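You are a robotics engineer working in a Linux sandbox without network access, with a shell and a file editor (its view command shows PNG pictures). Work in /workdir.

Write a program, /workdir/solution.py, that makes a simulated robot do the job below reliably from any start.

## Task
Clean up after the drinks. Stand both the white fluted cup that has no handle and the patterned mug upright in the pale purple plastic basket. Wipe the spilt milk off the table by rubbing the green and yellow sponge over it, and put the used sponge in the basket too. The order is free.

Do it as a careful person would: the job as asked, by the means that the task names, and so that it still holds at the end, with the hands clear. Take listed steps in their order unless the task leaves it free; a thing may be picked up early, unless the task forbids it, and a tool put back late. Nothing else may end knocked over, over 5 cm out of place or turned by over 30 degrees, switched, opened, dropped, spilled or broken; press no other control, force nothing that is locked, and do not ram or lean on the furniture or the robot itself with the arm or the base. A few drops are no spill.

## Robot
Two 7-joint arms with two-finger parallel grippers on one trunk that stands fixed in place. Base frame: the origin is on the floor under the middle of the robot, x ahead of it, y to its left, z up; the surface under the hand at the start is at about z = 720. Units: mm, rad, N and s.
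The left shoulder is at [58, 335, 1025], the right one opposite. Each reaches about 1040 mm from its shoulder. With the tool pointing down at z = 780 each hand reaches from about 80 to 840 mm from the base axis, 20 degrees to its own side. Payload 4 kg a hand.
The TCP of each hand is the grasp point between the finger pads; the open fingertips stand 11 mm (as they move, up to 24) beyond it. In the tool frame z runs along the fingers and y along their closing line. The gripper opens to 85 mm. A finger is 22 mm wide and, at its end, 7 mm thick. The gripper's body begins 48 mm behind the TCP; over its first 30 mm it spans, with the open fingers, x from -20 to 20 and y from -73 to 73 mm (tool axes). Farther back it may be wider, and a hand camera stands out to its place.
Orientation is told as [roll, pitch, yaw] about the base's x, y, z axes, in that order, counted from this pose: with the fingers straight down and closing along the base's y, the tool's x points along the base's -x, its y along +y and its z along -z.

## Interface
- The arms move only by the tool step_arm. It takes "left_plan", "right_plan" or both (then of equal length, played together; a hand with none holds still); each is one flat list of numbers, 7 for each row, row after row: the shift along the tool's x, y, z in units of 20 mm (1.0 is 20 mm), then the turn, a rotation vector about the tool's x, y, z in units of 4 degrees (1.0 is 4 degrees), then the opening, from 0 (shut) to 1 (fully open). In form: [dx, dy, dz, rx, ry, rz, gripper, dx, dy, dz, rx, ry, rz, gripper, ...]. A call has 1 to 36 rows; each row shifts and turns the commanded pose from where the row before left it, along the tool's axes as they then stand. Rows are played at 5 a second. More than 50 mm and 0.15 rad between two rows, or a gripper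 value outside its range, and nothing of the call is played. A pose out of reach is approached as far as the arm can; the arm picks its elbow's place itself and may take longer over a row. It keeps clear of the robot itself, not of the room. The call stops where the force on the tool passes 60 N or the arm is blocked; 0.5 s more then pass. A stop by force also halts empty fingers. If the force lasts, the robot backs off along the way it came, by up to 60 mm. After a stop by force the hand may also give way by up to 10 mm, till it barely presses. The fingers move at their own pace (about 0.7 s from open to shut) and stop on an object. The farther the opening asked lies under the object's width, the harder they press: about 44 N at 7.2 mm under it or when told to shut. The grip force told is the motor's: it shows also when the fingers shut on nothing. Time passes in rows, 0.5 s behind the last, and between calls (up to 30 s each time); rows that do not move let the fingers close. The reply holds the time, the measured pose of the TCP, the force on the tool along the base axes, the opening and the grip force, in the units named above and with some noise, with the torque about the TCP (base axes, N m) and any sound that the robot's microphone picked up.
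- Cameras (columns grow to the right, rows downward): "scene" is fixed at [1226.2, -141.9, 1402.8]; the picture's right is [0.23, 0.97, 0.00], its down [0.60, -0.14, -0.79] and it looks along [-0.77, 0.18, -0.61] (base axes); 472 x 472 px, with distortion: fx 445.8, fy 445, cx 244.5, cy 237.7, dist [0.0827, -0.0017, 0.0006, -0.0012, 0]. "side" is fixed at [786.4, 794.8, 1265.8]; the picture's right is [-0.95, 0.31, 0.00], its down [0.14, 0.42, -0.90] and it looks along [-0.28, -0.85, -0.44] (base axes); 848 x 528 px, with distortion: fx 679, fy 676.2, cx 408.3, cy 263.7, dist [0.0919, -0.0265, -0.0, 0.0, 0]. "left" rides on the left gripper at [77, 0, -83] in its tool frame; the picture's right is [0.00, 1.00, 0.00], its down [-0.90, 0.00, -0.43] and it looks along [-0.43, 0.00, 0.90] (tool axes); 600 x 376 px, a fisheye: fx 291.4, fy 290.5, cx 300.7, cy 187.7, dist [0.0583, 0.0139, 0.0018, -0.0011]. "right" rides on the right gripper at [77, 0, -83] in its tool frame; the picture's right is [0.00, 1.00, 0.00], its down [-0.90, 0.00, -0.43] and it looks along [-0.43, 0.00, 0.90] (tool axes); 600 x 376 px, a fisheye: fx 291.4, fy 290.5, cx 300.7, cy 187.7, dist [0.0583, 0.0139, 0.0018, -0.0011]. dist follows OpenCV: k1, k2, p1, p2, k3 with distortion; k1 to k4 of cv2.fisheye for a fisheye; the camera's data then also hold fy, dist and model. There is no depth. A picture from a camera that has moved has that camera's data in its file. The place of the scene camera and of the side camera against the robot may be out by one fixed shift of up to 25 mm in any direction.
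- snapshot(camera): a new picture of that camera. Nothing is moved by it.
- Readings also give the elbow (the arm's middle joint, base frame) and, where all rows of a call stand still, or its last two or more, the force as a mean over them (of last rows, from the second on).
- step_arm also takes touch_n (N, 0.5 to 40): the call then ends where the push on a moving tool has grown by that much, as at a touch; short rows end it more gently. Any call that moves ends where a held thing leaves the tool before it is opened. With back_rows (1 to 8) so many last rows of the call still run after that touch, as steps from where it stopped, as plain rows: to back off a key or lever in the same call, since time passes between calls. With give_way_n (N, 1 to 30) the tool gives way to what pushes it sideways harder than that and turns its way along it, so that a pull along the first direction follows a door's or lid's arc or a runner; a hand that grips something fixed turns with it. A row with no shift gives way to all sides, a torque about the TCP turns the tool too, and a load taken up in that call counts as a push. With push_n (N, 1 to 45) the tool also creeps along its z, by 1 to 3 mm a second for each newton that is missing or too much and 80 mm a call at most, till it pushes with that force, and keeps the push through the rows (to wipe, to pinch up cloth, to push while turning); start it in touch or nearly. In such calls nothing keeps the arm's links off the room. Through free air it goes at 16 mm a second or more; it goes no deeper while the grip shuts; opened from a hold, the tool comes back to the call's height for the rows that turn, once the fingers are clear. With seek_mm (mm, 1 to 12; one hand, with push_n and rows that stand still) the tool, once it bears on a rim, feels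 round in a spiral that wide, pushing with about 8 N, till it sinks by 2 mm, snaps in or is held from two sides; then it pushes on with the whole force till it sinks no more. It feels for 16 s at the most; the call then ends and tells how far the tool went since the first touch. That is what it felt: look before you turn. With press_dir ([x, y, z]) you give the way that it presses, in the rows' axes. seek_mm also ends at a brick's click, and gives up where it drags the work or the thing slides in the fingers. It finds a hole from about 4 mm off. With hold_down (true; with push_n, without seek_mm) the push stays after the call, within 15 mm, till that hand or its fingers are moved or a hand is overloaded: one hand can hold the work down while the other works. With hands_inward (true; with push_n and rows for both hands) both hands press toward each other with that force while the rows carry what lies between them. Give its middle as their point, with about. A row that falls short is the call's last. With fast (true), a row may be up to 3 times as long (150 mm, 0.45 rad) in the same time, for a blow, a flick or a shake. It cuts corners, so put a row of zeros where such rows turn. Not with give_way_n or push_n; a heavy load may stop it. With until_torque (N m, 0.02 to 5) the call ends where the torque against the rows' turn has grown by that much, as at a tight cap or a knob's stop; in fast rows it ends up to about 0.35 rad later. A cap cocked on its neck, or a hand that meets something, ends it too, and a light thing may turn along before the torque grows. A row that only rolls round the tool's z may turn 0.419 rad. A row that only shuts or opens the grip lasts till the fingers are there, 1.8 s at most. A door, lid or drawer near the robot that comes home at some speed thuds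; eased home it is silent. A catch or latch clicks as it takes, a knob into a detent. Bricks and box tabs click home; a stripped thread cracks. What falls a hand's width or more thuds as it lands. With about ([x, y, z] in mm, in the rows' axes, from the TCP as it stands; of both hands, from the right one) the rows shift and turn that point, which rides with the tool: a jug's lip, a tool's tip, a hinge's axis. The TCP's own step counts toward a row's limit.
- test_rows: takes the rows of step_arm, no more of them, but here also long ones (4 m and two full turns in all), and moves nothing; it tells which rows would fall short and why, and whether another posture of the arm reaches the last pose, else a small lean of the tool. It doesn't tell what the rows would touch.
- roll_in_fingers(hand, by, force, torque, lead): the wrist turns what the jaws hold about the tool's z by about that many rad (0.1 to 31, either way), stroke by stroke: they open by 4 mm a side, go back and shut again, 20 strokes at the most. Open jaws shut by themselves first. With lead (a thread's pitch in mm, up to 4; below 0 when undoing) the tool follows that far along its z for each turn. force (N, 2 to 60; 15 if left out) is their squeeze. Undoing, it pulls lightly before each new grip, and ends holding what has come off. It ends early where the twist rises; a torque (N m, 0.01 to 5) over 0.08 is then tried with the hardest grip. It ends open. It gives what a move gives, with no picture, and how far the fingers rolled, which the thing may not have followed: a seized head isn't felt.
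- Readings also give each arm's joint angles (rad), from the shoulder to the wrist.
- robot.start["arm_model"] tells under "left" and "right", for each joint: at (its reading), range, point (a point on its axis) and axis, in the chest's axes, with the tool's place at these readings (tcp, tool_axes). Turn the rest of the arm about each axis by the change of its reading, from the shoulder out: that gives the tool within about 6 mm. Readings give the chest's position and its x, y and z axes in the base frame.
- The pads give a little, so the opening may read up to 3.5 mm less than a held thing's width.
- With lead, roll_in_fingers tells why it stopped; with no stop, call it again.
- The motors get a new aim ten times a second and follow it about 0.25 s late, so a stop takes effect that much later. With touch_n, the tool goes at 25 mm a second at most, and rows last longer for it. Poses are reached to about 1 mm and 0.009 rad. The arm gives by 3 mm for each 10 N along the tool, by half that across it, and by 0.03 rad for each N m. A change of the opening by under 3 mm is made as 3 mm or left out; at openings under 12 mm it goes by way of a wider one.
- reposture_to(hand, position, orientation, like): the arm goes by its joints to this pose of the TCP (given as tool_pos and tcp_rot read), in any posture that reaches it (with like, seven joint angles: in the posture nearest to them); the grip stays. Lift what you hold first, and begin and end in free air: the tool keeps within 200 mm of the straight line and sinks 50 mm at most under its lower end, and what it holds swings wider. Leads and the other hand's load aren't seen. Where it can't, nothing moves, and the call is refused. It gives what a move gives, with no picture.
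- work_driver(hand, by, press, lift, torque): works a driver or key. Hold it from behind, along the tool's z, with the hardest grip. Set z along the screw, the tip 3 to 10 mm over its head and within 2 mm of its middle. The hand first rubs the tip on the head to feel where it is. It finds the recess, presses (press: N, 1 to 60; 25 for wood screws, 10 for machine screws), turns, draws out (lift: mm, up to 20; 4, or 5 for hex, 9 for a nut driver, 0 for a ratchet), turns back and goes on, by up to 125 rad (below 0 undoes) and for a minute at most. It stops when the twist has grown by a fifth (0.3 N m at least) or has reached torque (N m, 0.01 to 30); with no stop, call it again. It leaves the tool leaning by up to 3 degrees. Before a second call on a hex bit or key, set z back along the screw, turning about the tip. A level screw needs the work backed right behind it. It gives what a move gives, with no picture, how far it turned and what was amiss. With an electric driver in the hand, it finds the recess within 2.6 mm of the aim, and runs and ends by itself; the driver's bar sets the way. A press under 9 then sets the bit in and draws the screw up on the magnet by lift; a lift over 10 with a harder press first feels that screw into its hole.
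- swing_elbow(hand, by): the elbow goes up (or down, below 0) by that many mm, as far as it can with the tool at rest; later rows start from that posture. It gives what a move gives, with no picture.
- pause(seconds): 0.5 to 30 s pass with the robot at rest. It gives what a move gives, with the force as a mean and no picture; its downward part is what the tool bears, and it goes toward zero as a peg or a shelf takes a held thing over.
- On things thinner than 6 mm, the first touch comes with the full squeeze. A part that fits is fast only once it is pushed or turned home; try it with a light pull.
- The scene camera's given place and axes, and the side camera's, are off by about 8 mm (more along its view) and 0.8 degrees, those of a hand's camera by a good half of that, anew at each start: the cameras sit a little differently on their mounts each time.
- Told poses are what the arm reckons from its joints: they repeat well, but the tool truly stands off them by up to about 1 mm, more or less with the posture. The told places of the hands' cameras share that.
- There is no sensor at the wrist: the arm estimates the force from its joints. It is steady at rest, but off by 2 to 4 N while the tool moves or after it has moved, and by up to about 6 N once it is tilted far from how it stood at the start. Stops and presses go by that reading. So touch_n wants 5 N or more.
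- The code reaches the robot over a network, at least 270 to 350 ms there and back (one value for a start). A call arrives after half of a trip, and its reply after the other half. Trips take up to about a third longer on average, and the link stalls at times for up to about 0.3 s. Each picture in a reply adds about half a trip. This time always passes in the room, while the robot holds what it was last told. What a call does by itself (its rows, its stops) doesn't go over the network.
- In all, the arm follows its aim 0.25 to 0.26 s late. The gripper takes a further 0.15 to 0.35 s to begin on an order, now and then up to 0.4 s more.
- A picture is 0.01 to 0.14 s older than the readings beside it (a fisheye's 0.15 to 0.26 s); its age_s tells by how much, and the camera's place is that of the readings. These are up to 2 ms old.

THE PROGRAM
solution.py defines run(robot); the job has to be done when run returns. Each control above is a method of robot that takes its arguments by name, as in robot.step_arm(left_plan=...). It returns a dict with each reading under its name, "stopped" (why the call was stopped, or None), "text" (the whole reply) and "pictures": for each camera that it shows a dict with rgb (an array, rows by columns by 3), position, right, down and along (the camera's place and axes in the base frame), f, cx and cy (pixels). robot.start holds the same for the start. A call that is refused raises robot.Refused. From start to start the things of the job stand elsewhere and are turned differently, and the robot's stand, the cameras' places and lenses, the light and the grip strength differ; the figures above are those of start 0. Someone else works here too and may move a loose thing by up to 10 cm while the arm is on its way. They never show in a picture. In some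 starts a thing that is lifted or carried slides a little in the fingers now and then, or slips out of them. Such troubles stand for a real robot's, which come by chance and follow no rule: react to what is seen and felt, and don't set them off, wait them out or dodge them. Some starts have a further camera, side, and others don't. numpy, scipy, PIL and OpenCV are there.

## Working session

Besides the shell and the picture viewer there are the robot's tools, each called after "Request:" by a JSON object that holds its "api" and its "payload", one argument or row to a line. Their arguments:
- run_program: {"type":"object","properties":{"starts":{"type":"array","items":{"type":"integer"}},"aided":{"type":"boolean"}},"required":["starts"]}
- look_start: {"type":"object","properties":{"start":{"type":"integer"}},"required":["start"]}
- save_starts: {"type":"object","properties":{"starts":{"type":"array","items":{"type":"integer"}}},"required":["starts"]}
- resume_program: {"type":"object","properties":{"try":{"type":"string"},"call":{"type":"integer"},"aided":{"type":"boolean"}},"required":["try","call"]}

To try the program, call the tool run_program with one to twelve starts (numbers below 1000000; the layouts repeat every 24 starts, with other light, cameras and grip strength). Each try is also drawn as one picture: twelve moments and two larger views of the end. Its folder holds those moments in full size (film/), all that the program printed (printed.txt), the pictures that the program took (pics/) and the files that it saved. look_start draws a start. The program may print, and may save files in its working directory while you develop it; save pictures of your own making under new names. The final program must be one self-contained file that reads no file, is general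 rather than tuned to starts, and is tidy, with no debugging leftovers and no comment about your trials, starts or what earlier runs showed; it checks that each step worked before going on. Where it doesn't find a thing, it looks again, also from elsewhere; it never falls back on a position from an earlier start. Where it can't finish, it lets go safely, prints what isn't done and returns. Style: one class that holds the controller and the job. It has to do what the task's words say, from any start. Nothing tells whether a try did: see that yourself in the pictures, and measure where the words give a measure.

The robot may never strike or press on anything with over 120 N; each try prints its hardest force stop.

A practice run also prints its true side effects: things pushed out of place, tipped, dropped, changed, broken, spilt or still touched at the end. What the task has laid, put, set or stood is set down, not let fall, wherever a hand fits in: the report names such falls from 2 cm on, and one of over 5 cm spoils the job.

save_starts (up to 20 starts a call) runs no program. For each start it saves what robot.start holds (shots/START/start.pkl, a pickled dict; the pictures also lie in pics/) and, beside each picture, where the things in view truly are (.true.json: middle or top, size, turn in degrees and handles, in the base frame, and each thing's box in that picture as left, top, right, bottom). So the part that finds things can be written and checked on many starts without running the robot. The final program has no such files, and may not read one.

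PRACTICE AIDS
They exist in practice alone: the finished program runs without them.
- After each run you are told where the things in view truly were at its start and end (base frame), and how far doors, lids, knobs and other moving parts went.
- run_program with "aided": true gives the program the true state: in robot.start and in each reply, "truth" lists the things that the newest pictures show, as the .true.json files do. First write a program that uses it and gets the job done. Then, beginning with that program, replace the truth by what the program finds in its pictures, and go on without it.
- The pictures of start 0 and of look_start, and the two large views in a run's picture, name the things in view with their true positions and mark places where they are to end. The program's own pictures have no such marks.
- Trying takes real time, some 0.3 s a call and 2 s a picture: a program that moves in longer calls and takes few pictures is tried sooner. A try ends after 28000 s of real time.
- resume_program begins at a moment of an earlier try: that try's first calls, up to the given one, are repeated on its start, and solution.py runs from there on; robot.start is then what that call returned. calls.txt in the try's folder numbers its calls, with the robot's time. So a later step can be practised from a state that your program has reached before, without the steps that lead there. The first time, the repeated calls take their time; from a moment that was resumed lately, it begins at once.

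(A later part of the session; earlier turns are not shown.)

Request:
{"api": "run_program", "payload": {
  "starts": [0,1,2,3,4,5,6,7,8,9,10,11],
  "aided": true
}}

```text
start 0: the program ran to its end; ended at 15 s after 9 calls; force stops 0; side effects: sponge was laid on the spill, not wiped over it; picture: runs/006_start0/film.png
truly, at the start (base frame, mm): white fluted cup middle [665.0, 170.0, 757.0], turned 175.0 degrees; plastic basket top [328.0, -89.0, 723.0], turned 4.0 degrees; patterned mug middle [812.0, -173.0, 763.0], turned 169.0 degrees; sponge middle [595.0, 269.0, 736.0]; plastic basket middle [328.0, -89.0, 771.0], turned 4.0 degrees; tiny off-white bottle cap middle [565.0, 400.0, 764.0], turned 90.0 degrees; tiny off-white bottle middle [565.0, 400.0, 744.0], turned 90.0 degrees; zip bag middle [347.0, -40.0, 726.0], its own corners [[254.0, 29.0, 727.0], [264.0, -122.0, 726.0], [435.0, -110.0, 724.0], [423.0, 42.0, 725.0]], 100% lying open; large paper tissue middle [323.0, -65.0, 725.0], its own corners [[260.0, -27.0, 727.0], [269.0, -114.0, 726.0], [386.0, -102.0, 725.0], [377.0, -15.0, 724.0]], 100% lying open; drinking glass middle [330.0, 450.0, 772.0], turned 90.0 degrees; small paper tissue middle [312.0, -22.0, 724.0], its own corners [[265.0, 5.0, 725.0], [274.0, -59.0, 724.0], [359.0, -49.0, 724.0], [351.0, 16.0, 724.0]], 100% lying open; steel stapler middle [664.0, 426.0, 729.0], turned 65.0 degrees; steel stapler arm middle [678.0, 419.0, 728.0], turned to -0.0 degrees (shut 0.0, open 13.0)
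truly, at the end (base frame, mm): white fluted cup middle [665.0, 170.0, 757.0], turned 175.0 degrees; plastic basket top [328.0, -89.0, 723.0], turned 4.0 degrees; patterned mug middle [812.0, -173.0, 763.0], turned 169.0 degrees; sponge middle [595.0, 269.0, 736.0]; plastic basket middle [328.0, -89.0, 771.0], turned 4.0 degrees; tiny off-white bottle cap middle [565.0, 400.0, 764.0], turned 90.0 degrees; large paper tissue middle [323.0, -65.0, 725.0], its own corners [[260.0, -27.0, 727.0], [269.0, -114.0, 726.0], [386.0, -102.0, 725.0], [377.0, -15.0, 724.0]], 100% lying open; zip bag middle [347.0, -40.0, 726.0], its own corners [[254.0, 29.0, 727.0], [264.0, -122.0, 726.0], [435.0, -110.0, 724.0], [423.0, 42.0, 725.0]], 100% lying open; small paper tissue middle [312.0, -22.0, 724.0], its own corners [[265.0, 5.0, 725.0], [274.0, -59.0, 724.0], [359.0, -49.0, 724.0], [351.0, 16.0, 724.0]], 100% lying open; drinking glass middle [330.0, 450.0, 772.0], turned 90.0 degrees; tiny off-white bottle middle [565.0, 400.0, 744.0], turned 90.0 degrees
truly, parts that move: steel stapler arm turns from 0 (shut) to 13 (open) degrees: -0 at the start, -0 to -0 on the way, -0 at the end
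None [[-0.9, -0.4, 1.6], [-0.3, 0.6, 0.6]] [0.298, 0.183, -0.047, 1.443, 0.007, 1.51, -0.342] [0.274, 0.192, -0.08, 1.438, 0.016, 1.515, -0.353]

start 1: the program ran to its end; ended at 14 s after 9 calls; force stops 0; side effects: sponge was laid on the spill, not wiped over it; picture: runs/006_start1/film.png
truly, at the start (base frame, mm): white fluted cup middle [623.0, 251.0, 757.0], turned -127.0 degrees; plastic basket top [436.0, -138.0, 723.0], turned 0.0 degrees; patterned mug middle [873.0, -20.0, 763.0], turned 150.0 degrees; sponge middle [888.0, 197.0, 736.0]; plastic basket middle [436.0, -138.0, 771.0], turned 0.0 degrees; large paper tissue middle [433.0, -114.0, 725.0], its own corners [[373.0, -72.0, 727.0], [375.0, -159.0, 726.0], [493.0, -155.0, 725.0], [490.0, -68.0, 724.0]], 100% lying open; zip bag middle [458.0, -91.0, 726.0], its own corners [[370.0, -15.0, 727.0], [371.0, -167.0, 726.0], [542.0, -166.0, 724.0], [540.0, -14.0, 725.0]], 100% lying open; small paper tissue middle [424.0, -70.0, 724.0], its own corners [[379.0, -40.0, 725.0], [384.0, -105.0, 724.0], [469.0, -100.0, 724.0], [465.0, -35.0, 724.0]], 100% lying open; drinking glass middle [380.0, 400.0, 772.0], turned 90.0 degrees; tiny off-white bottle cap middle [615.0, 350.0, 764.0], turned 90.0 degrees; tiny off-white bottle middle [615.0, 350.0, 744.0], turned 90.0 degrees
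truly, at the end (base frame, mm): white fluted cup middle [623.0, 251.0, 757.0], turned -127.0 degrees; plastic basket top [436.0, -138.0, 723.0], turned 0.0 degrees; patterned mug middle [873.0, -20.0, 763.0], turned 150.0 degrees; sponge middle [888.0, 197.0, 736.0]; plastic basket middle [436.0, -138.0, 771.0], turned 0.0 degrees; large paper tissue middle [433.0, -114.0, 725.0], its own corners [[373.0, -72.0, 727.0], [375.0, -159.0, 726.0], [493.0, -155.0, 725.0], [490.0, -68.0, 724.0]], 100% lying open; zip bag middle [458.0, -91.0, 726.0], its own corners [[370.0, -15.0, 727.0], [371.0, -167.0, 726.0], [542.0, -166.0, 724.0], [540.0, -14.0, 725.0]], 100% lying open; drinking glass middle [380.0, 400.0, 772.0], turned 90.0 degrees; small paper tissue middle [424.0, -70.0, 724.0], its own corners [[379.0, -40.0, 725.0], [384.0, -105.0, 724.0], [469.0, -100.0, 724.0], [465.0, -35.0, 724.0]], 100% lying open; tiny off-white bottle cap middle [615.0, 350.0, 764.0], turned 90.0 degrees; tiny off-white bottle middle [615.0, 350.0, 744.0], turned 90.0 degrees
truly, parts that move: steel stapler arm turns from 0 (shut) to 13 (open) degrees: -0 at the start, -0 to -0 on the way, -0 at the end
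None [[0.1, -0.4, 0.2], [-0.3, 0.0, 0.3]] [0.55, 0.185, 0.267, 1.45, -0.047, 1.511, -0.283] [0.265, 0.19, -0.089, 1.44, 0.019, 1.511, -0.356]

start 2: the program ran to its end; ended at 15 s after 9 calls; force stops 0; side effects: sponge was laid on the spill, not wiped over it; picture: runs/006_start2/film.png
truly, at the start (base frame, mm): white fluted cup middle [451.0, 316.0, 757.0], turned -83.0 degrees; plastic basket top [493.0, -115.0, 723.0], turned -179.0 degrees; patterned mug middle [707.0, -161.0, 763.0], turned 32.0 degrees; sponge middle [860.0, 208.0, 736.0]; plastic basket middle [493.0, -115.0, 771.0], turned -179.0 degrees; zip bag middle [472.0, -162.0, 726.0], its own corners [[561.0, -236.0, 728.0], [558.0, -84.0, 726.0], [387.0, -88.0, 724.0], [391.0, -240.0, 725.0]], 100% lying open; large paper tissue middle [497.0, -139.0, 725.0], its own corners [[558.0, -179.0, 727.0], [553.0, -92.0, 726.0], [435.0, -99.0, 725.0], [440.0, -185.0, 724.0]], 100% lying open; small paper tissue middle [506.0, -182.0, 724.0], its own corners [[551.0, -211.0, 725.0], [546.0, -146.0, 724.0], [460.0, -153.0, 724.0], [465.0, -218.0, 724.0]], 100% lying open; tiny off-white bottle cap middle [565.0, 400.0, 764.0], turned 90.0 degrees; tiny off-white bottle middle [565.0, 400.0, 744.0], turned 90.0 degrees; drinking glass middle [330.0, 450.0, 772.0], turned 90.0 degrees
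truly, at the end (base frame, mm): white fluted cup middle [451.0, 316.0, 757.0], turned -83.0 degrees; plastic basket top [493.0, -115.0, 723.0], turned -179.0 degrees; patterned mug middle [707.0, -161.0, 763.0], turned 32.0 degrees; sponge middle [860.0, 208.0, 736.0]; plastic basket middle [493.0, -115.0, 771.0], turned -179.0 degrees; zip bag middle [472.0, -162.0, 726.0], its own corners [[561.0, -236.0, 728.0], [558.0, -84.0, 726.0], [387.0, -88.0, 724.0], [391.0, -240.0, 725.0]], 100% lying open; small paper tissue middle [506.0, -182.0, 724.0], its own corners [[551.0, -211.0, 725.0], [546.0, -146.0, 724.0], [460.0, -153.0, 724.0], [465.0, -218.0, 724.0]], 100% lying open; large paper tissue middle [497.0, -139.0, 725.0], its own corners [[558.0, -179.0, 727.0], [553.0, -92.0, 726.0], [435.0, -99.0, 725.0], [440.0, -185.0, 724.0]], 100% lying open; tiny off-white bottle cap middle [565.0, 400.0, 764.0], turned 90.0 degrees; drinking glass middle [330.0, 450.0, 772.0], turned 90.0 degrees; tiny off-white bottle middle [565.0, 400.0, 744.0], turned 90.0 degrees
truly, parts that move: steel stapler arm turns from 0 (shut) to 13 (open) degrees: -0 at the start, -0 to -0 on the way, -0 at the end
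None [[-0.3, -0.2, -0.2], [-0.6, 0.3, 1.0]] [0.276, 0.188, -0.075, 1.443, 0.014, 1.51, -0.351] [0.201, 0.194, -0.171, 1.436, 0.031, 1.517, -0.368]

start 3: the program ran to its end; ended at 14 s after 9 calls; force stops 0; side effects: sponge was laid on the spill, not wiped over it; picture: runs/006_start3/film.png
truly, at the start (base frame, mm): white fluted cup middle [467.0, 215.0, 757.0], turned -53.0 degrees; plastic basket top [422.0, -174.0, 723.0], turned 90.0 degrees; patterned mug middle [714.0, 5.0, 763.0], turned -89.0 degrees; sponge middle [901.0, -55.0, 736.0]; plastic basket middle [422.0, -174.0, 771.0], turned 90.0 degrees; tiny off-white bottle cap middle [615.0, 350.0, 764.0], turned 90.0 degrees; tiny off-white bottle middle [615.0, 350.0, 744.0], turned 90.0 degrees; large paper tissue middle [398.0, -178.0, 725.0], its own corners [[356.0, -238.0, 727.0], [443.0, -236.0, 726.0], [439.0, -118.0, 725.0], [353.0, -120.0, 724.0]], 100% lying open; zip bag middle [374.0, -152.0, 726.0], its own corners [[299.0, -241.0, 728.0], [450.0, -240.0, 726.0], [450.0, -69.0, 724.0], [298.0, -70.0, 725.0]], 100% lying open; small paper tissue middle [354.0, -186.0, 724.0], its own corners [[324.0, -231.0, 725.0], [389.0, -227.0, 724.0], [384.0, -141.0, 724.0], [319.0, -145.0, 724.0]], 100% lying open; drinking glass middle [380.0, 400.0, 772.0], turned 90.0 degrees; steel stapler middle [714.0, 376.0, 729.0], turned 65.0 degrees; steel stapler arm middle [728.0, 370.0, 728.0], turned to -0.0 degrees (shut 0.0, open 13.0)
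truly, at the end (base frame, mm): white fluted cup middle [467.0, 215.0, 757.0], turned -53.0 degrees; plastic basket top [422.0, -174.0, 723.0], turned 90.0 degrees; patterned mug middle [714.0, 5.0, 763.0], turned -89.0 degrees; sponge middle [901.0, -55.0, 736.0]; plastic basket middle [422.0, -174.0, 771.0], turned 90.0 degrees; large paper tissue middle [398.0, -178.0, 725.0], its own corners [[356.0, -238.0, 727.0], [443.0, -236.0, 726.0], [439.0, -118.0, 725.0], [353.0, -120.0, 724.0]], 100% lying open; zip bag middle [374.0, -152.0, 726.0], its own corners [[299.0, -241.0, 728.0], [450.0, -240.0, 726.0], [450.0, -69.0, 724.0], [298.0, -70.0, 725.0]], 100% lying open; small paper tissue middle [354.0, -186.0, 724.0], its own corners [[324.0, -231.0, 725.0], [389.0, -227.0, 724.0], [384.0, -141.0, 724.0], [319.0, -145.0, 724.0]], 100% lying open; drinking glass middle [380.0, 400.0, 772.0], turned 90.0 degrees; tiny off-white bottle cap middle [615.0, 350.0, 764.0], turned 90.0 degrees; tiny off-white bottle middle [615.0, 350.0, 744.0], turned 90.0 degrees
truly, parts that move: steel stapler arm turns from 0 (shut) to 13 (open) degrees: -0 at the start, -0 to -0 on the way, -0 at the end
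None [[-0.2, -0.7, 0.6], [-0.4, 0.4, 0.4]] [0.251, 0.192, -0.108, 1.438, 0.021, 1.513, -0.36] [0.227, 0.192, -0.14, 1.438, 0.028, 1.513, -0.365]

start 4: the program ran to its end; ended at 14 s after 9 calls; force stops 0; side effects: sponge was laid on the spill, not wiped over it; picture: runs/006_start4/film.png
truly, at the start (base frame, mm): white fluted cup middle [495.0, 195.0, 757.0], turned -118.0 degrees; plastic basket top [403.0, -202.0, 723.0], turned 110.0 degrees; patterned mug middle [853.0, -41.0, 763.0], turned 60.0 degrees; sponge middle [778.0, 212.0, 736.0]; plastic basket middle [403.0, -202.0, 771.0], turned 110.0 degrees; tiny off-white bottle cap middle [565.0, 300.0, 764.0], turned 90.0 degrees; drinking glass middle [330.0, 350.0, 772.0], turned 90.0 degrees; tiny off-white bottle middle [565.0, 300.0, 744.0], turned 90.0 degrees; large paper tissue middle [382.0, -213.0, 725.0], its own corners [[365.0, -284.0, 727.0], [445.0, -251.0, 726.0], [400.0, -142.0, 725.0], [319.0, -175.0, 724.0]], 100% lying open; zip bag middle [352.0, -198.0, 726.0], its own corners [[312.0, -307.0, 727.0], [454.0, -253.0, 726.0], [393.0, -93.0, 724.0], [252.0, -147.0, 725.0]], 100% lying open; small paper tissue middle [344.0, -236.0, 724.0], its own corners [[332.0, -288.0, 725.0], [391.0, -262.0, 724.0], [357.0, -183.0, 724.0], [297.0, -210.0, 724.0]], 100% lying open; steel stapler middle [664.0, 326.0, 729.0], turned 65.0 degrees; steel stapler arm middle [678.0, 320.0, 728.0], turned to -0.0 degrees (shut 0.0, open 13.0)
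truly, at the end (base frame, mm): white fluted cup middle [495.0, 195.0, 757.0], turned -118.0 degrees; plastic basket top [403.0, -202.0, 723.0], turned 110.0 degrees; patterned mug middle [853.0, -41.0, 763.0], turned 60.0 degrees; sponge middle [778.0, 212.0, 736.0]; plastic basket middle [403.0, -202.0, 771.0], turned 110.0 degrees; tiny off-white bottle cap middle [565.0, 300.0, 764.0], turned 90.0 degrees; large paper tissue middle [382.0, -213.0, 725.0], its own corners [[365.0, -284.0, 727.0], [445.0, -251.0, 726.0], [400.0, -142.0, 725.0], [319.0, -175.0, 724.0]], 100% lying open; drinking glass middle [330.0, 350.0, 772.0], turned 90.0 degrees; zip bag middle [352.0, -198.0, 726.0], its own corners [[312.0, -307.0, 727.0], [454.0, -253.0, 726.0], [393.0, -93.0, 724.0], [252.0, -147.0, 725.0]], 100% lying open; small paper tissue middle [344.0, -236.0, 724.0], its own corners [[332.0, -288.0, 725.0], [391.0, -262.0, 724.0], [357.0, -183.0, 724.0], [297.0, -210.0, 724.0]], 100% lying open; tiny off-white bottle middle [565.0, 300.0, 744.0], turned 90.0 degrees
truly, parts that move: steel stapler arm turns from 0 (shut) to 13 (open) degrees: -0 at the start, -0 to -0 on the way, -0 at the end
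None [[-0.4, -0.1, -0.2], [-0.4, -0.6, 0.3]] [0.12, 0.199, -0.272, 1.438, 0.054, 1.511, -0.393] [0.042, 0.206, -0.377, 1.436, 0.08, 1.511, -0.419]

start 5: the program ran to its end; ended at 15 s after 9 calls; force stops 0; side effects: sponge was laid on the spill, not wiped over it; picture: runs/006_start5/film.png
truly, at the start (base frame, mm): white fluted cup middle [725.0, 97.0, 757.0], turned 30.0 degrees; plastic basket top [479.0, -161.0, 723.0], turned -1.0 degrees; patterned mug middle [779.0, -194.0, 763.0], turned -16.0 degrees; sponge middle [854.0, 158.0, 736.0]; plastic basket middle [479.0, -161.0, 771.0], turned -1.0 degrees; tiny off-white bottle cap middle [615.0, 350.0, 764.0], turned 90.0 degrees; tiny off-white bottle middle [615.0, 350.0, 744.0], turned 90.0 degrees; drinking glass middle [380.0, 400.0, 772.0], turned 90.0 degrees; large paper tissue middle [476.0, -136.0, 725.0], its own corners [[416.0, -94.0, 727.0], [417.0, -181.0, 726.0], [535.0, -179.0, 725.0], [534.0, -92.0, 724.0]], 100% lying open; small paper tissue middle [468.0, -93.0, 724.0], its own corners [[423.0, -62.0, 725.0], [427.0, -127.0, 724.0], [512.0, -123.0, 724.0], [509.0, -58.0, 724.0]], 100% lying open; zip bag middle [501.0, -113.0, 726.0], its own corners [[414.0, -37.0, 728.0], [413.0, -189.0, 726.0], [584.0, -189.0, 724.0], [584.0, -38.0, 725.0]], 100% lying open; steel stapler middle [714.0, 376.0, 729.0], turned 65.0 degrees; steel stapler arm middle [728.0, 369.0, 728.0], turned to -0.0 degrees (shut 0.0, open 13.0)
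truly, at the end (base frame, mm): white fluted cup middle [725.0, 97.0, 757.0], turned 30.0 degrees; plastic basket top [479.0, -161.0, 723.0], turned -1.0 degrees; patterned mug middle [779.0, -194.0, 763.0], turned -16.0 degrees; sponge middle [854.0, 158.0, 736.0]; plastic basket middle [479.0, -161.0, 771.0], turned -1.0 degrees; large paper tissue middle [476.0, -136.0, 725.0], its own corners [[416.0, -94.0, 727.0], [417.0, -181.0, 726.0], [535.0, -179.0, 725.0], [534.0, -92.0, 724.0]], 100% lying open; small paper tissue middle [468.0, -93.0, 724.0], its own corners [[423.0, -62.0, 725.0], [427.0, -127.0, 724.0], [512.0, -123.0, 724.0], [509.0, -58.0, 724.0]], 100% lying open; zip bag middle [501.0, -113.0, 726.0], its own corners [[414.0, -37.0, 728.0], [413.0, -189.0, 726.0], [584.0, -189.0, 724.0], [584.0, -38.0, 725.0]], 100% lying open; drinking glass middle [380.0, 400.0, 772.0], turned 90.0 degrees; tiny off-white bottle cap middle [615.0, 350.0, 764.0], turned 90.0 degrees; tiny off-white bottle middle [615.0, 350.0, 744.0], turned 90.0 degrees
truly, parts that move: steel stapler arm turns from 0 (shut) to 13 (open) degrees: -0 at the start, -0 to -0 on the way, -0 at the end
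None [[0.2, -0.2, 0.3], [0.5, 0.0, 0.6]] [0.25, 0.192, -0.108, 1.436, 0.023, 1.513, -0.36] [-0.086, 0.229, -0.55, 1.428, 0.12, 1.518, -0.457]

start 6: the program ran to its end; ended at 14 s after 9 calls; force stops 0; side effects: sponge was laid on the spill, not wiped over it; picture: runs/006_start6/film.png
truly, at the start (base frame, mm): white fluted cup middle [699.0, 119.0, 757.0], turned 62.0 degrees; plastic basket top [385.0, -201.0, 723.0], turned 85.0 degrees; patterned mug middle [705.0, -304.0, 763.0], turned 89.0 degrees; sponge middle [556.0, 218.0, 736.0]; plastic basket middle [385.0, -201.0, 771.0], turned 85.0 degrees; large paper tissue middle [361.0, -202.0, 725.0], its own corners [[315.0, -259.0, 727.0], [401.0, -263.0, 726.0], [407.0, -145.0, 725.0], [320.0, -141.0, 724.0]], 100% lying open; tiny off-white bottle cap middle [565.0, 300.0, 764.0], turned 90.0 degrees; small paper tissue middle [317.0, -207.0, 724.0], its own corners [[283.0, -249.0, 725.0], [348.0, -250.0, 724.0], [350.0, -165.0, 724.0], [285.0, -163.0, 724.0]], 100% lying open; zip bag middle [340.0, -175.0, 726.0], its own corners [[258.0, -257.0, 727.0], [409.0, -269.0, 726.0], [422.0, -98.0, 724.0], [271.0, -87.0, 725.0]], 100% lying open; drinking glass middle [330.0, 350.0, 772.0], turned 90.0 degrees; tiny off-white bottle middle [565.0, 300.0, 744.0], turned 90.0 degrees
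truly, at the end (base frame, mm): white fluted cup middle [699.0, 119.0, 757.0], turned 62.0 degrees; plastic basket top [385.0, -201.0, 723.0], turned 85.0 degrees; patterned mug middle [705.0, -304.0, 763.0], turned 89.0 degrees; sponge middle [556.0, 218.0, 736.0]; plastic basket middle [385.0, -201.0, 771.0], turned 85.0 degrees; tiny off-white bottle cap middle [565.0, 300.0, 764.0], turned 90.0 degrees; large paper tissue middle [361.0, -202.0, 725.0], its own corners [[315.0, -259.0, 727.0], [401.0, -263.0, 726.0], [407.0, -145.0, 725.0], [320.0, -141.0, 724.0]], 100% lying open; drinking glass middle [330.0, 350.0, 772.0], turned 90.0 degrees; zip bag middle [340.0, -175.0, 726.0], its own corners [[258.0, -257.0, 727.0], [409.0, -269.0, 726.0], [422.0, -98.0, 724.0], [271.0, -87.0, 725.0]], 100% lying open; small paper tissue middle [317.0, -207.0, 724.0], its own corners [[283.0, -249.0, 725.0], [348.0, -250.0, 724.0], [350.0, -165.0, 724.0], [285.0, -163.0, 724.0]], 100% lying open; tiny off-white bottle middle [565.0, 300.0, 744.0], turned 90.0 degrees
truly, parts that move: steel stapler arm turns from 0 (shut) to 13 (open) degrees: -0 at the start, -0 to -0 on the way, -0 at the end
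None [[-0.5, 0.0, 0.4], [-0.8, -0.1, 1.4]] [0.49, 0.183, 0.192, 1.449, -0.031, 1.513, -0.298] [-0.093, 0.227, -0.56, 1.426, 0.124, 1.522, -0.457]

start 7: the program ran to its end; ended at 15 s after 9 calls; force stops 0; side effects: sponge was laid on the spill, not wiped over it; picture: runs/006_start7/film.png
truly, at the start (base frame, mm): white fluted cup middle [478.0, 359.0, 757.0], turned 81.0 degrees; plastic basket top [404.0, -98.0, 723.0], turned 105.0 degrees; patterned mug middle [813.0, 68.0, 763.0], turned -31.0 degrees; sponge middle [902.0, 247.0, 736.0]; plastic basket middle [404.0, -98.0, 771.0], turned 105.0 degrees; tiny off-white bottle cap middle [565.0, 400.0, 764.0], turned 90.0 degrees; tiny off-white bottle middle [565.0, 400.0, 744.0], turned 90.0 degrees; steel stapler middle [664.0, 426.0, 729.0], turned 65.0 degrees; drinking glass middle [330.0, 450.0, 772.0], turned 90.0 degrees; steel stapler arm middle [678.0, 420.0, 728.0], turned to -0.0 degrees (shut 0.0, open 13.0); large paper tissue middle [382.0, -107.0, 725.0], its own corners [[358.0, -176.0, 727.0], [441.0, -151.0, 726.0], [406.0, -38.0, 725.0], [323.0, -64.0, 724.0]], 100% lying open; small paper tissue middle [342.0, -127.0, 724.0], its own corners [[325.0, -178.0, 725.0], [387.0, -157.0, 724.0], [359.0, -75.0, 724.0], [297.0, -97.0, 724.0]], 100% lying open; zip bag middle [353.0, -89.0, 726.0], its own corners [[304.0, -194.0, 727.0], [450.0, -153.0, 726.0], [404.0, 12.0, 724.0], [258.0, -30.0, 725.0]], 100% lying open
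truly, at the end (base frame, mm): white fluted cup middle [478.0, 359.0, 757.0], turned 81.0 degrees; plastic basket top [404.0, -98.0, 723.0], turned 105.0 degrees; patterned mug middle [813.0, 68.0, 763.0], turned -31.0 degrees; sponge middle [902.0, 247.0, 736.0]; plastic basket middle [404.0, -98.0, 771.0], turned 105.0 degrees; large paper tissue middle [382.0, -107.0, 725.0], its own corners [[358.0, -176.0, 727.0], [441.0, -151.0, 726.0], [406.0, -38.0, 725.0], [323.0, -64.0, 724.0]], 100% lying open; small paper tissue middle [342.0, -127.0, 724.0], its own corners [[325.0, -178.0, 725.0], [387.0, -157.0, 724.0], [359.0, -75.0, 724.0], [297.0, -97.0, 724.0]], 100% lying open; zip bag middle [353.0, -89.0, 726.0], its own corners [[304.0, -194.0, 727.0], [450.0, -153.0, 726.0], [404.0, 12.0, 724.0], [258.0, -30.0, 725.0]], 100% lying open; tiny off-white bottle cap middle [565.0, 400.0, 764.0], turned 90.0 degrees; drinking glass middle [330.0, 450.0, 772.0], turned 90.0 degrees; tiny off-white bottle middle [565.0, 400.0, 744.0], turned 90.0 degrees
truly, parts that move: steel stapler arm turns from 0 (shut) to 13 (open) degrees: -0 at the start, -0 to -0 on the way, -0 at the end
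None [[-0.2, -0.3, 1.1], [0.0, 0.3, 1.2]] [-0.117, 0.236, -0.595, 1.422, 0.134, 1.525, -0.475] [0.415, 0.185, 0.101, 1.442, -0.021, 1.515, -0.311]

start 8: the program ran to its end; ended at 14 s after 9 calls; force stops 0; side effects: sponge was laid on the spill, not wiped over it; picture: runs/006_start8/film.png
truly, at the start (base frame, mm): white fluted cup middle [665.0, -216.0, 757.0], turned -28.0 degrees; plastic basket top [827.0, 189.0, 723.0], turned 1.0 degrees; patterned mug middle [626.0, 221.0, 763.0], turned 95.0 degrees; sponge middle [316.0, -77.0, 736.0]; plastic basket middle [827.0, 189.0, 771.0], turned 1.0 degrees; tiny off-white bottle cap middle [585.0, -300.0, 764.0], turned -90.0 degrees; steel stapler arm middle [472.0, -319.0, 728.0], turned to -0.0 degrees (shut 0.0, open 13.0); steel stapler middle [485.0, -326.0, 729.0], turned -115.0 degrees; tiny off-white bottle middle [585.0, -300.0, 744.0], turned -90.0 degrees
truly, at the end (base frame, mm): white fluted cup middle [665.0, -216.0, 757.0], turned -28.0 degrees; plastic basket top [827.0, 189.0, 723.0], turned 1.0 degrees; patterned mug middle [626.0, 221.0, 763.0], turned 95.0 degrees; sponge middle [316.0, -77.0, 736.0]; plastic basket middle [827.0, 189.0, 771.0], turned 1.0 degrees; tiny off-white bottle cap middle [585.0, -300.0, 764.0], turned -90.0 degrees; steel stapler arm middle [472.0, -319.0, 728.0], turned to -0.0 degrees (shut 0.0, open 13.0); steel stapler middle [485.0, -326.0, 729.0], turned -115.0 degrees; tiny off-white bottle middle [585.0, -300.0, 744.0], turned -90.0 degrees
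truly, parts that move: steel stapler arm turns from 0 (shut) to 13 (open) degrees: -0 at the start, -0 to -0 on the way, -0 at the end
None [[-1.0, -0.5, 0.8], [-0.5, 0.2, -0.2]] [0.356, 0.187, 0.021, 1.442, 0.0, 1.517, -0.337] [0.386, 0.187, 0.059, 1.445, -0.007, 1.513, -0.33]

start 9: the program ran to its end; ended at 14 s after 9 calls; force stops 0; side effects: sponge was laid on the spill, not wiped over it; picture: runs/006_start9/film.png
truly, at the start (base frame, mm): white fluted cup middle [722.0, 175.0, 757.0], turned 88.0 degrees; plastic basket top [402.0, -139.0, 723.0], turned -86.0 degrees; patterned mug middle [864.0, -133.0, 763.0], turned 8.0 degrees; sponge middle [824.0, 320.0, 736.0]; plastic basket middle [402.0, -139.0, 771.0], turned -86.0 degrees; zip bag middle [449.0, -158.0, 726.0], its own corners [[519.0, -65.0, 728.0], [368.0, -75.0, 726.0], [379.0, -246.0, 724.0], [531.0, -235.0, 725.0]], 100% lying open; large paper tissue middle [425.0, -134.0, 725.0], its own corners [[462.0, -72.0, 727.0], [376.0, -80.0, 726.0], [387.0, -197.0, 725.0], [474.0, -189.0, 724.0]], 100% lying open; small paper tissue middle [468.0, -124.0, 724.0], its own corners [[495.0, -77.0, 725.0], [430.0, -85.0, 724.0], [441.0, -170.0, 724.0], [505.0, -163.0, 724.0]], 100% lying open
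truly, at the end (base frame, mm): white fluted cup middle [722.0, 175.0, 757.0], turned 88.0 degrees; plastic basket top [402.0, -139.0, 723.0], turned -86.0 degrees; patterned mug middle [864.0, -133.0, 763.0], turned 8.0 degrees; sponge middle [824.0, 320.0, 736.0]; plastic basket middle [402.0, -139.0, 771.0], turned -86.0 degrees; zip bag middle [449.0, -158.0, 726.0], its own corners [[519.0, -65.0, 728.0], [368.0, -75.0, 726.0], [379.0, -246.0, 724.0], [531.0, -235.0, 725.0]], 100% lying open; large paper tissue middle [425.0, -134.0, 725.0], its own corners [[462.0, -72.0, 727.0], [376.0, -80.0, 726.0], [387.0, -197.0, 725.0], [474.0, -189.0, 724.0]], 100% lying open; small paper tissue middle [468.0, -124.0, 724.0], its own corners [[495.0, -77.0, 725.0], [430.0, -85.0, 724.0], [441.0, -170.0, 724.0], [505.0, -163.0, 724.0]], 100% lying open; drinking glass middle [380.0, 450.0, 772.0], turned 90.0 degrees; tiny off-white bottle cap middle [615.0, 400.0, 764.0], turned 90.0 degrees
truly, parts that move: steel stapler arm turns from 0 (shut) to 13 (open) degrees: -0 at the start, -0 to -0 on the way, -0 at the end
None [[-0.6, -0.3, 0.9], [-0.8, -0.1, 0.5]] [0.424, 0.18, 0.113, 1.449, -0.023, 1.51, -0.311] [0.354, 0.182, 0.024, 1.449, -0.005, 1.508, -0.332]

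start 10: the program ran to its end; ended at 14 s after 9 calls; force stops 0; side effects: sponge was laid on the spill, not wiped over it; picture: runs/006_start10/film.png
truly, at the start (base frame, mm): white fluted cup middle [660.0, 151.0, 757.0], turned 83.0 degrees; plastic basket top [384.0, -167.0, 723.0], turned 75.0 degrees; patterned mug middle [867.0, -124.0, 763.0], turned -53.0 degrees; sponge middle [727.0, 11.0, 736.0]; plastic basket middle [384.0, -167.0, 771.0], turned 75.0 degrees; large paper tissue middle [361.0, -164.0, 725.0], its own corners [[306.0, -212.0, 727.0], [391.0, -231.0, 726.0], [417.0, -116.0, 725.0], [332.0, -97.0, 724.0]], 100% lying open; zip bag middle [346.0, -134.0, 726.0], its own corners [[250.0, -200.0, 727.0], [397.0, -238.0, 726.0], [440.0, -72.0, 725.0], [293.0, -35.0, 725.0]], 100% lying open; small paper tissue middle [317.0, -161.0, 724.0], its own corners [[277.0, -197.0, 725.0], [340.0, -209.0, 724.0], [357.0, -125.0, 724.0], [294.0, -112.0, 724.0]], 100% lying open; tiny off-white bottle cap middle [565.0, 350.0, 764.0], turned 90.0 degrees; tiny off-white bottle middle [565.0, 350.0, 744.0], turned 90.0 degrees; drinking glass middle [330.0, 400.0, 772.0], turned 90.0 degrees
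truly, at the end (base frame, mm): white fluted cup middle [660.0, 151.0, 757.0], turned 83.0 degrees; plastic basket top [384.0, -167.0, 723.0], turned 75.0 degrees; patterned mug middle [867.0, -124.0, 763.0], turned -53.0 degrees; sponge middle [727.0, 11.0, 736.0]; plastic basket middle [384.0, -167.0, 771.0], turned 75.0 degrees; large paper tissue middle [361.0, -164.0, 725.0], its own corners [[306.0, -212.0, 727.0], [391.0, -231.0, 726.0], [417.0, -116.0, 725.0], [332.0, -97.0, 724.0]], 100% lying open; tiny off-white bottle cap middle [565.0, 350.0, 764.0], turned 90.0 degrees; zip bag middle [346.0, -134.0, 726.0], its own corners [[250.0, -200.0, 727.0], [397.0, -238.0, 726.0], [440.0, -72.0, 725.0], [293.0, -35.0, 725.0]], 100% lying open; small paper tissue middle [317.0, -161.0, 724.0], its own corners [[277.0, -197.0, 725.0], [340.0, -209.0, 724.0], [357.0, -125.0, 724.0], [294.0, -112.0, 724.0]], 100% lying open; drinking glass middle [330.0, 400.0, 772.0], turned 90.0 degrees; tiny off-white bottle middle [565.0, 350.0, 744.0], turned 90.0 degrees
truly, parts that move: steel stapler arm turns from 0 (shut) to 13 (open) degrees: -0 at the start, -0 to -0 on the way, -0 at the end
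None [[-0.8, -0.2, 0.0], [-0.3, -0.4, 0.4]] [0.567, 0.183, 0.286, 1.454, -0.047, 1.511, -0.283] [0.086, 0.199, -0.318, 1.44, 0.065, 1.508, -0.403]

start 11: the program ran to its end; ended at 14 s after 9 calls; force stops 0; side effects: sponge was laid on the spill, not wiped over it; picture: runs/006_start11/film.png
truly, at the start (base frame, mm): white fluted cup middle [478.0, 247.0, 757.0], turned 34.0 degrees; plastic basket top [383.0, -102.0, 723.0], turned 167.0 degrees; patterned mug middle [698.0, -162.0, 763.0], turned 112.0 degrees; sponge middle [869.0, 165.0, 736.0]; plastic basket middle [383.0, -102.0, 771.0], turned 167.0 degrees; tiny off-white bottle cap middle [615.0, 400.0, 764.0], turned 90.0 degrees; tiny off-white bottle middle [615.0, 400.0, 744.0], turned 90.0 degrees; large paper tissue middle [381.0, -127.0, 725.0], its own corners [[430.0, -180.0, 727.0], [447.0, -95.0, 726.0], [331.0, -73.0, 725.0], [315.0, -158.0, 724.0]], 100% lying open; small paper tissue middle [379.0, -171.0, 724.0], its own corners [[416.0, -210.0, 725.0], [427.0, -146.0, 724.0], [342.0, -132.0, 724.0], [331.0, -196.0, 724.0]], 100% lying open; zip bag middle [351.0, -144.0, 726.0], its own corners [[420.0, -237.0, 727.0], [453.0, -89.0, 726.0], [286.0, -52.0, 724.0], [254.0, -200.0, 725.0]], 100% lying open; drinking glass middle [380.0, 450.0, 772.0], turned 90.0 degrees; steel stapler middle [714.0, 426.0, 729.0], turned 65.0 degrees
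truly, at the end (base frame, mm): white fluted cup middle [478.0, 247.0, 757.0], turned 34.0 degrees; plastic basket top [383.0, -102.0, 723.0], turned 167.0 degrees; patterned mug middle [698.0, -162.0, 763.0], turned 112.0 degrees; sponge middle [869.0, 165.0, 736.0]; plastic basket middle [383.0, -102.0, 771.0], turned 167.0 degrees; small paper tissue middle [379.0, -171.0, 724.0], its own corners [[416.0, -210.0, 725.0], [427.0, -146.0, 724.0], [342.0, -132.0, 724.0], [331.0, -196.0, 724.0]], 100% lying open; large paper tissue middle [381.0, -127.0, 725.0], its own corners [[430.0, -180.0, 727.0], [447.0, -95.0, 726.0], [331.0, -73.0, 725.0], [315.0, -158.0, 724.0]], 100% lying open; zip bag middle [351.0, -144.0, 726.0], its own corners [[420.0, -237.0, 727.0], [453.0, -89.0, 726.0], [286.0, -52.0, 724.0], [254.0, -200.0, 725.0]], 100% lying open; drinking glass middle [380.0, 450.0, 772.0], turned 90.0 degrees; tiny off-white bottle cap middle [615.0, 400.0, 764.0], turned 90.0 degrees
truly, parts that move: steel stapler arm turns from 0 (shut) to 13 (open) degrees: -0 at the start, -0 to -0 on the way, -0 at the end
None [[-0.7, -0.7, 0.9], [-0.2, 0.5, -0.3]] [0.202, 0.194, -0.169, 1.436, 0.033, 1.513, -0.374] [0.405, 0.185, 0.087, 1.445, -0.016, 1.511, -0.316]
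```

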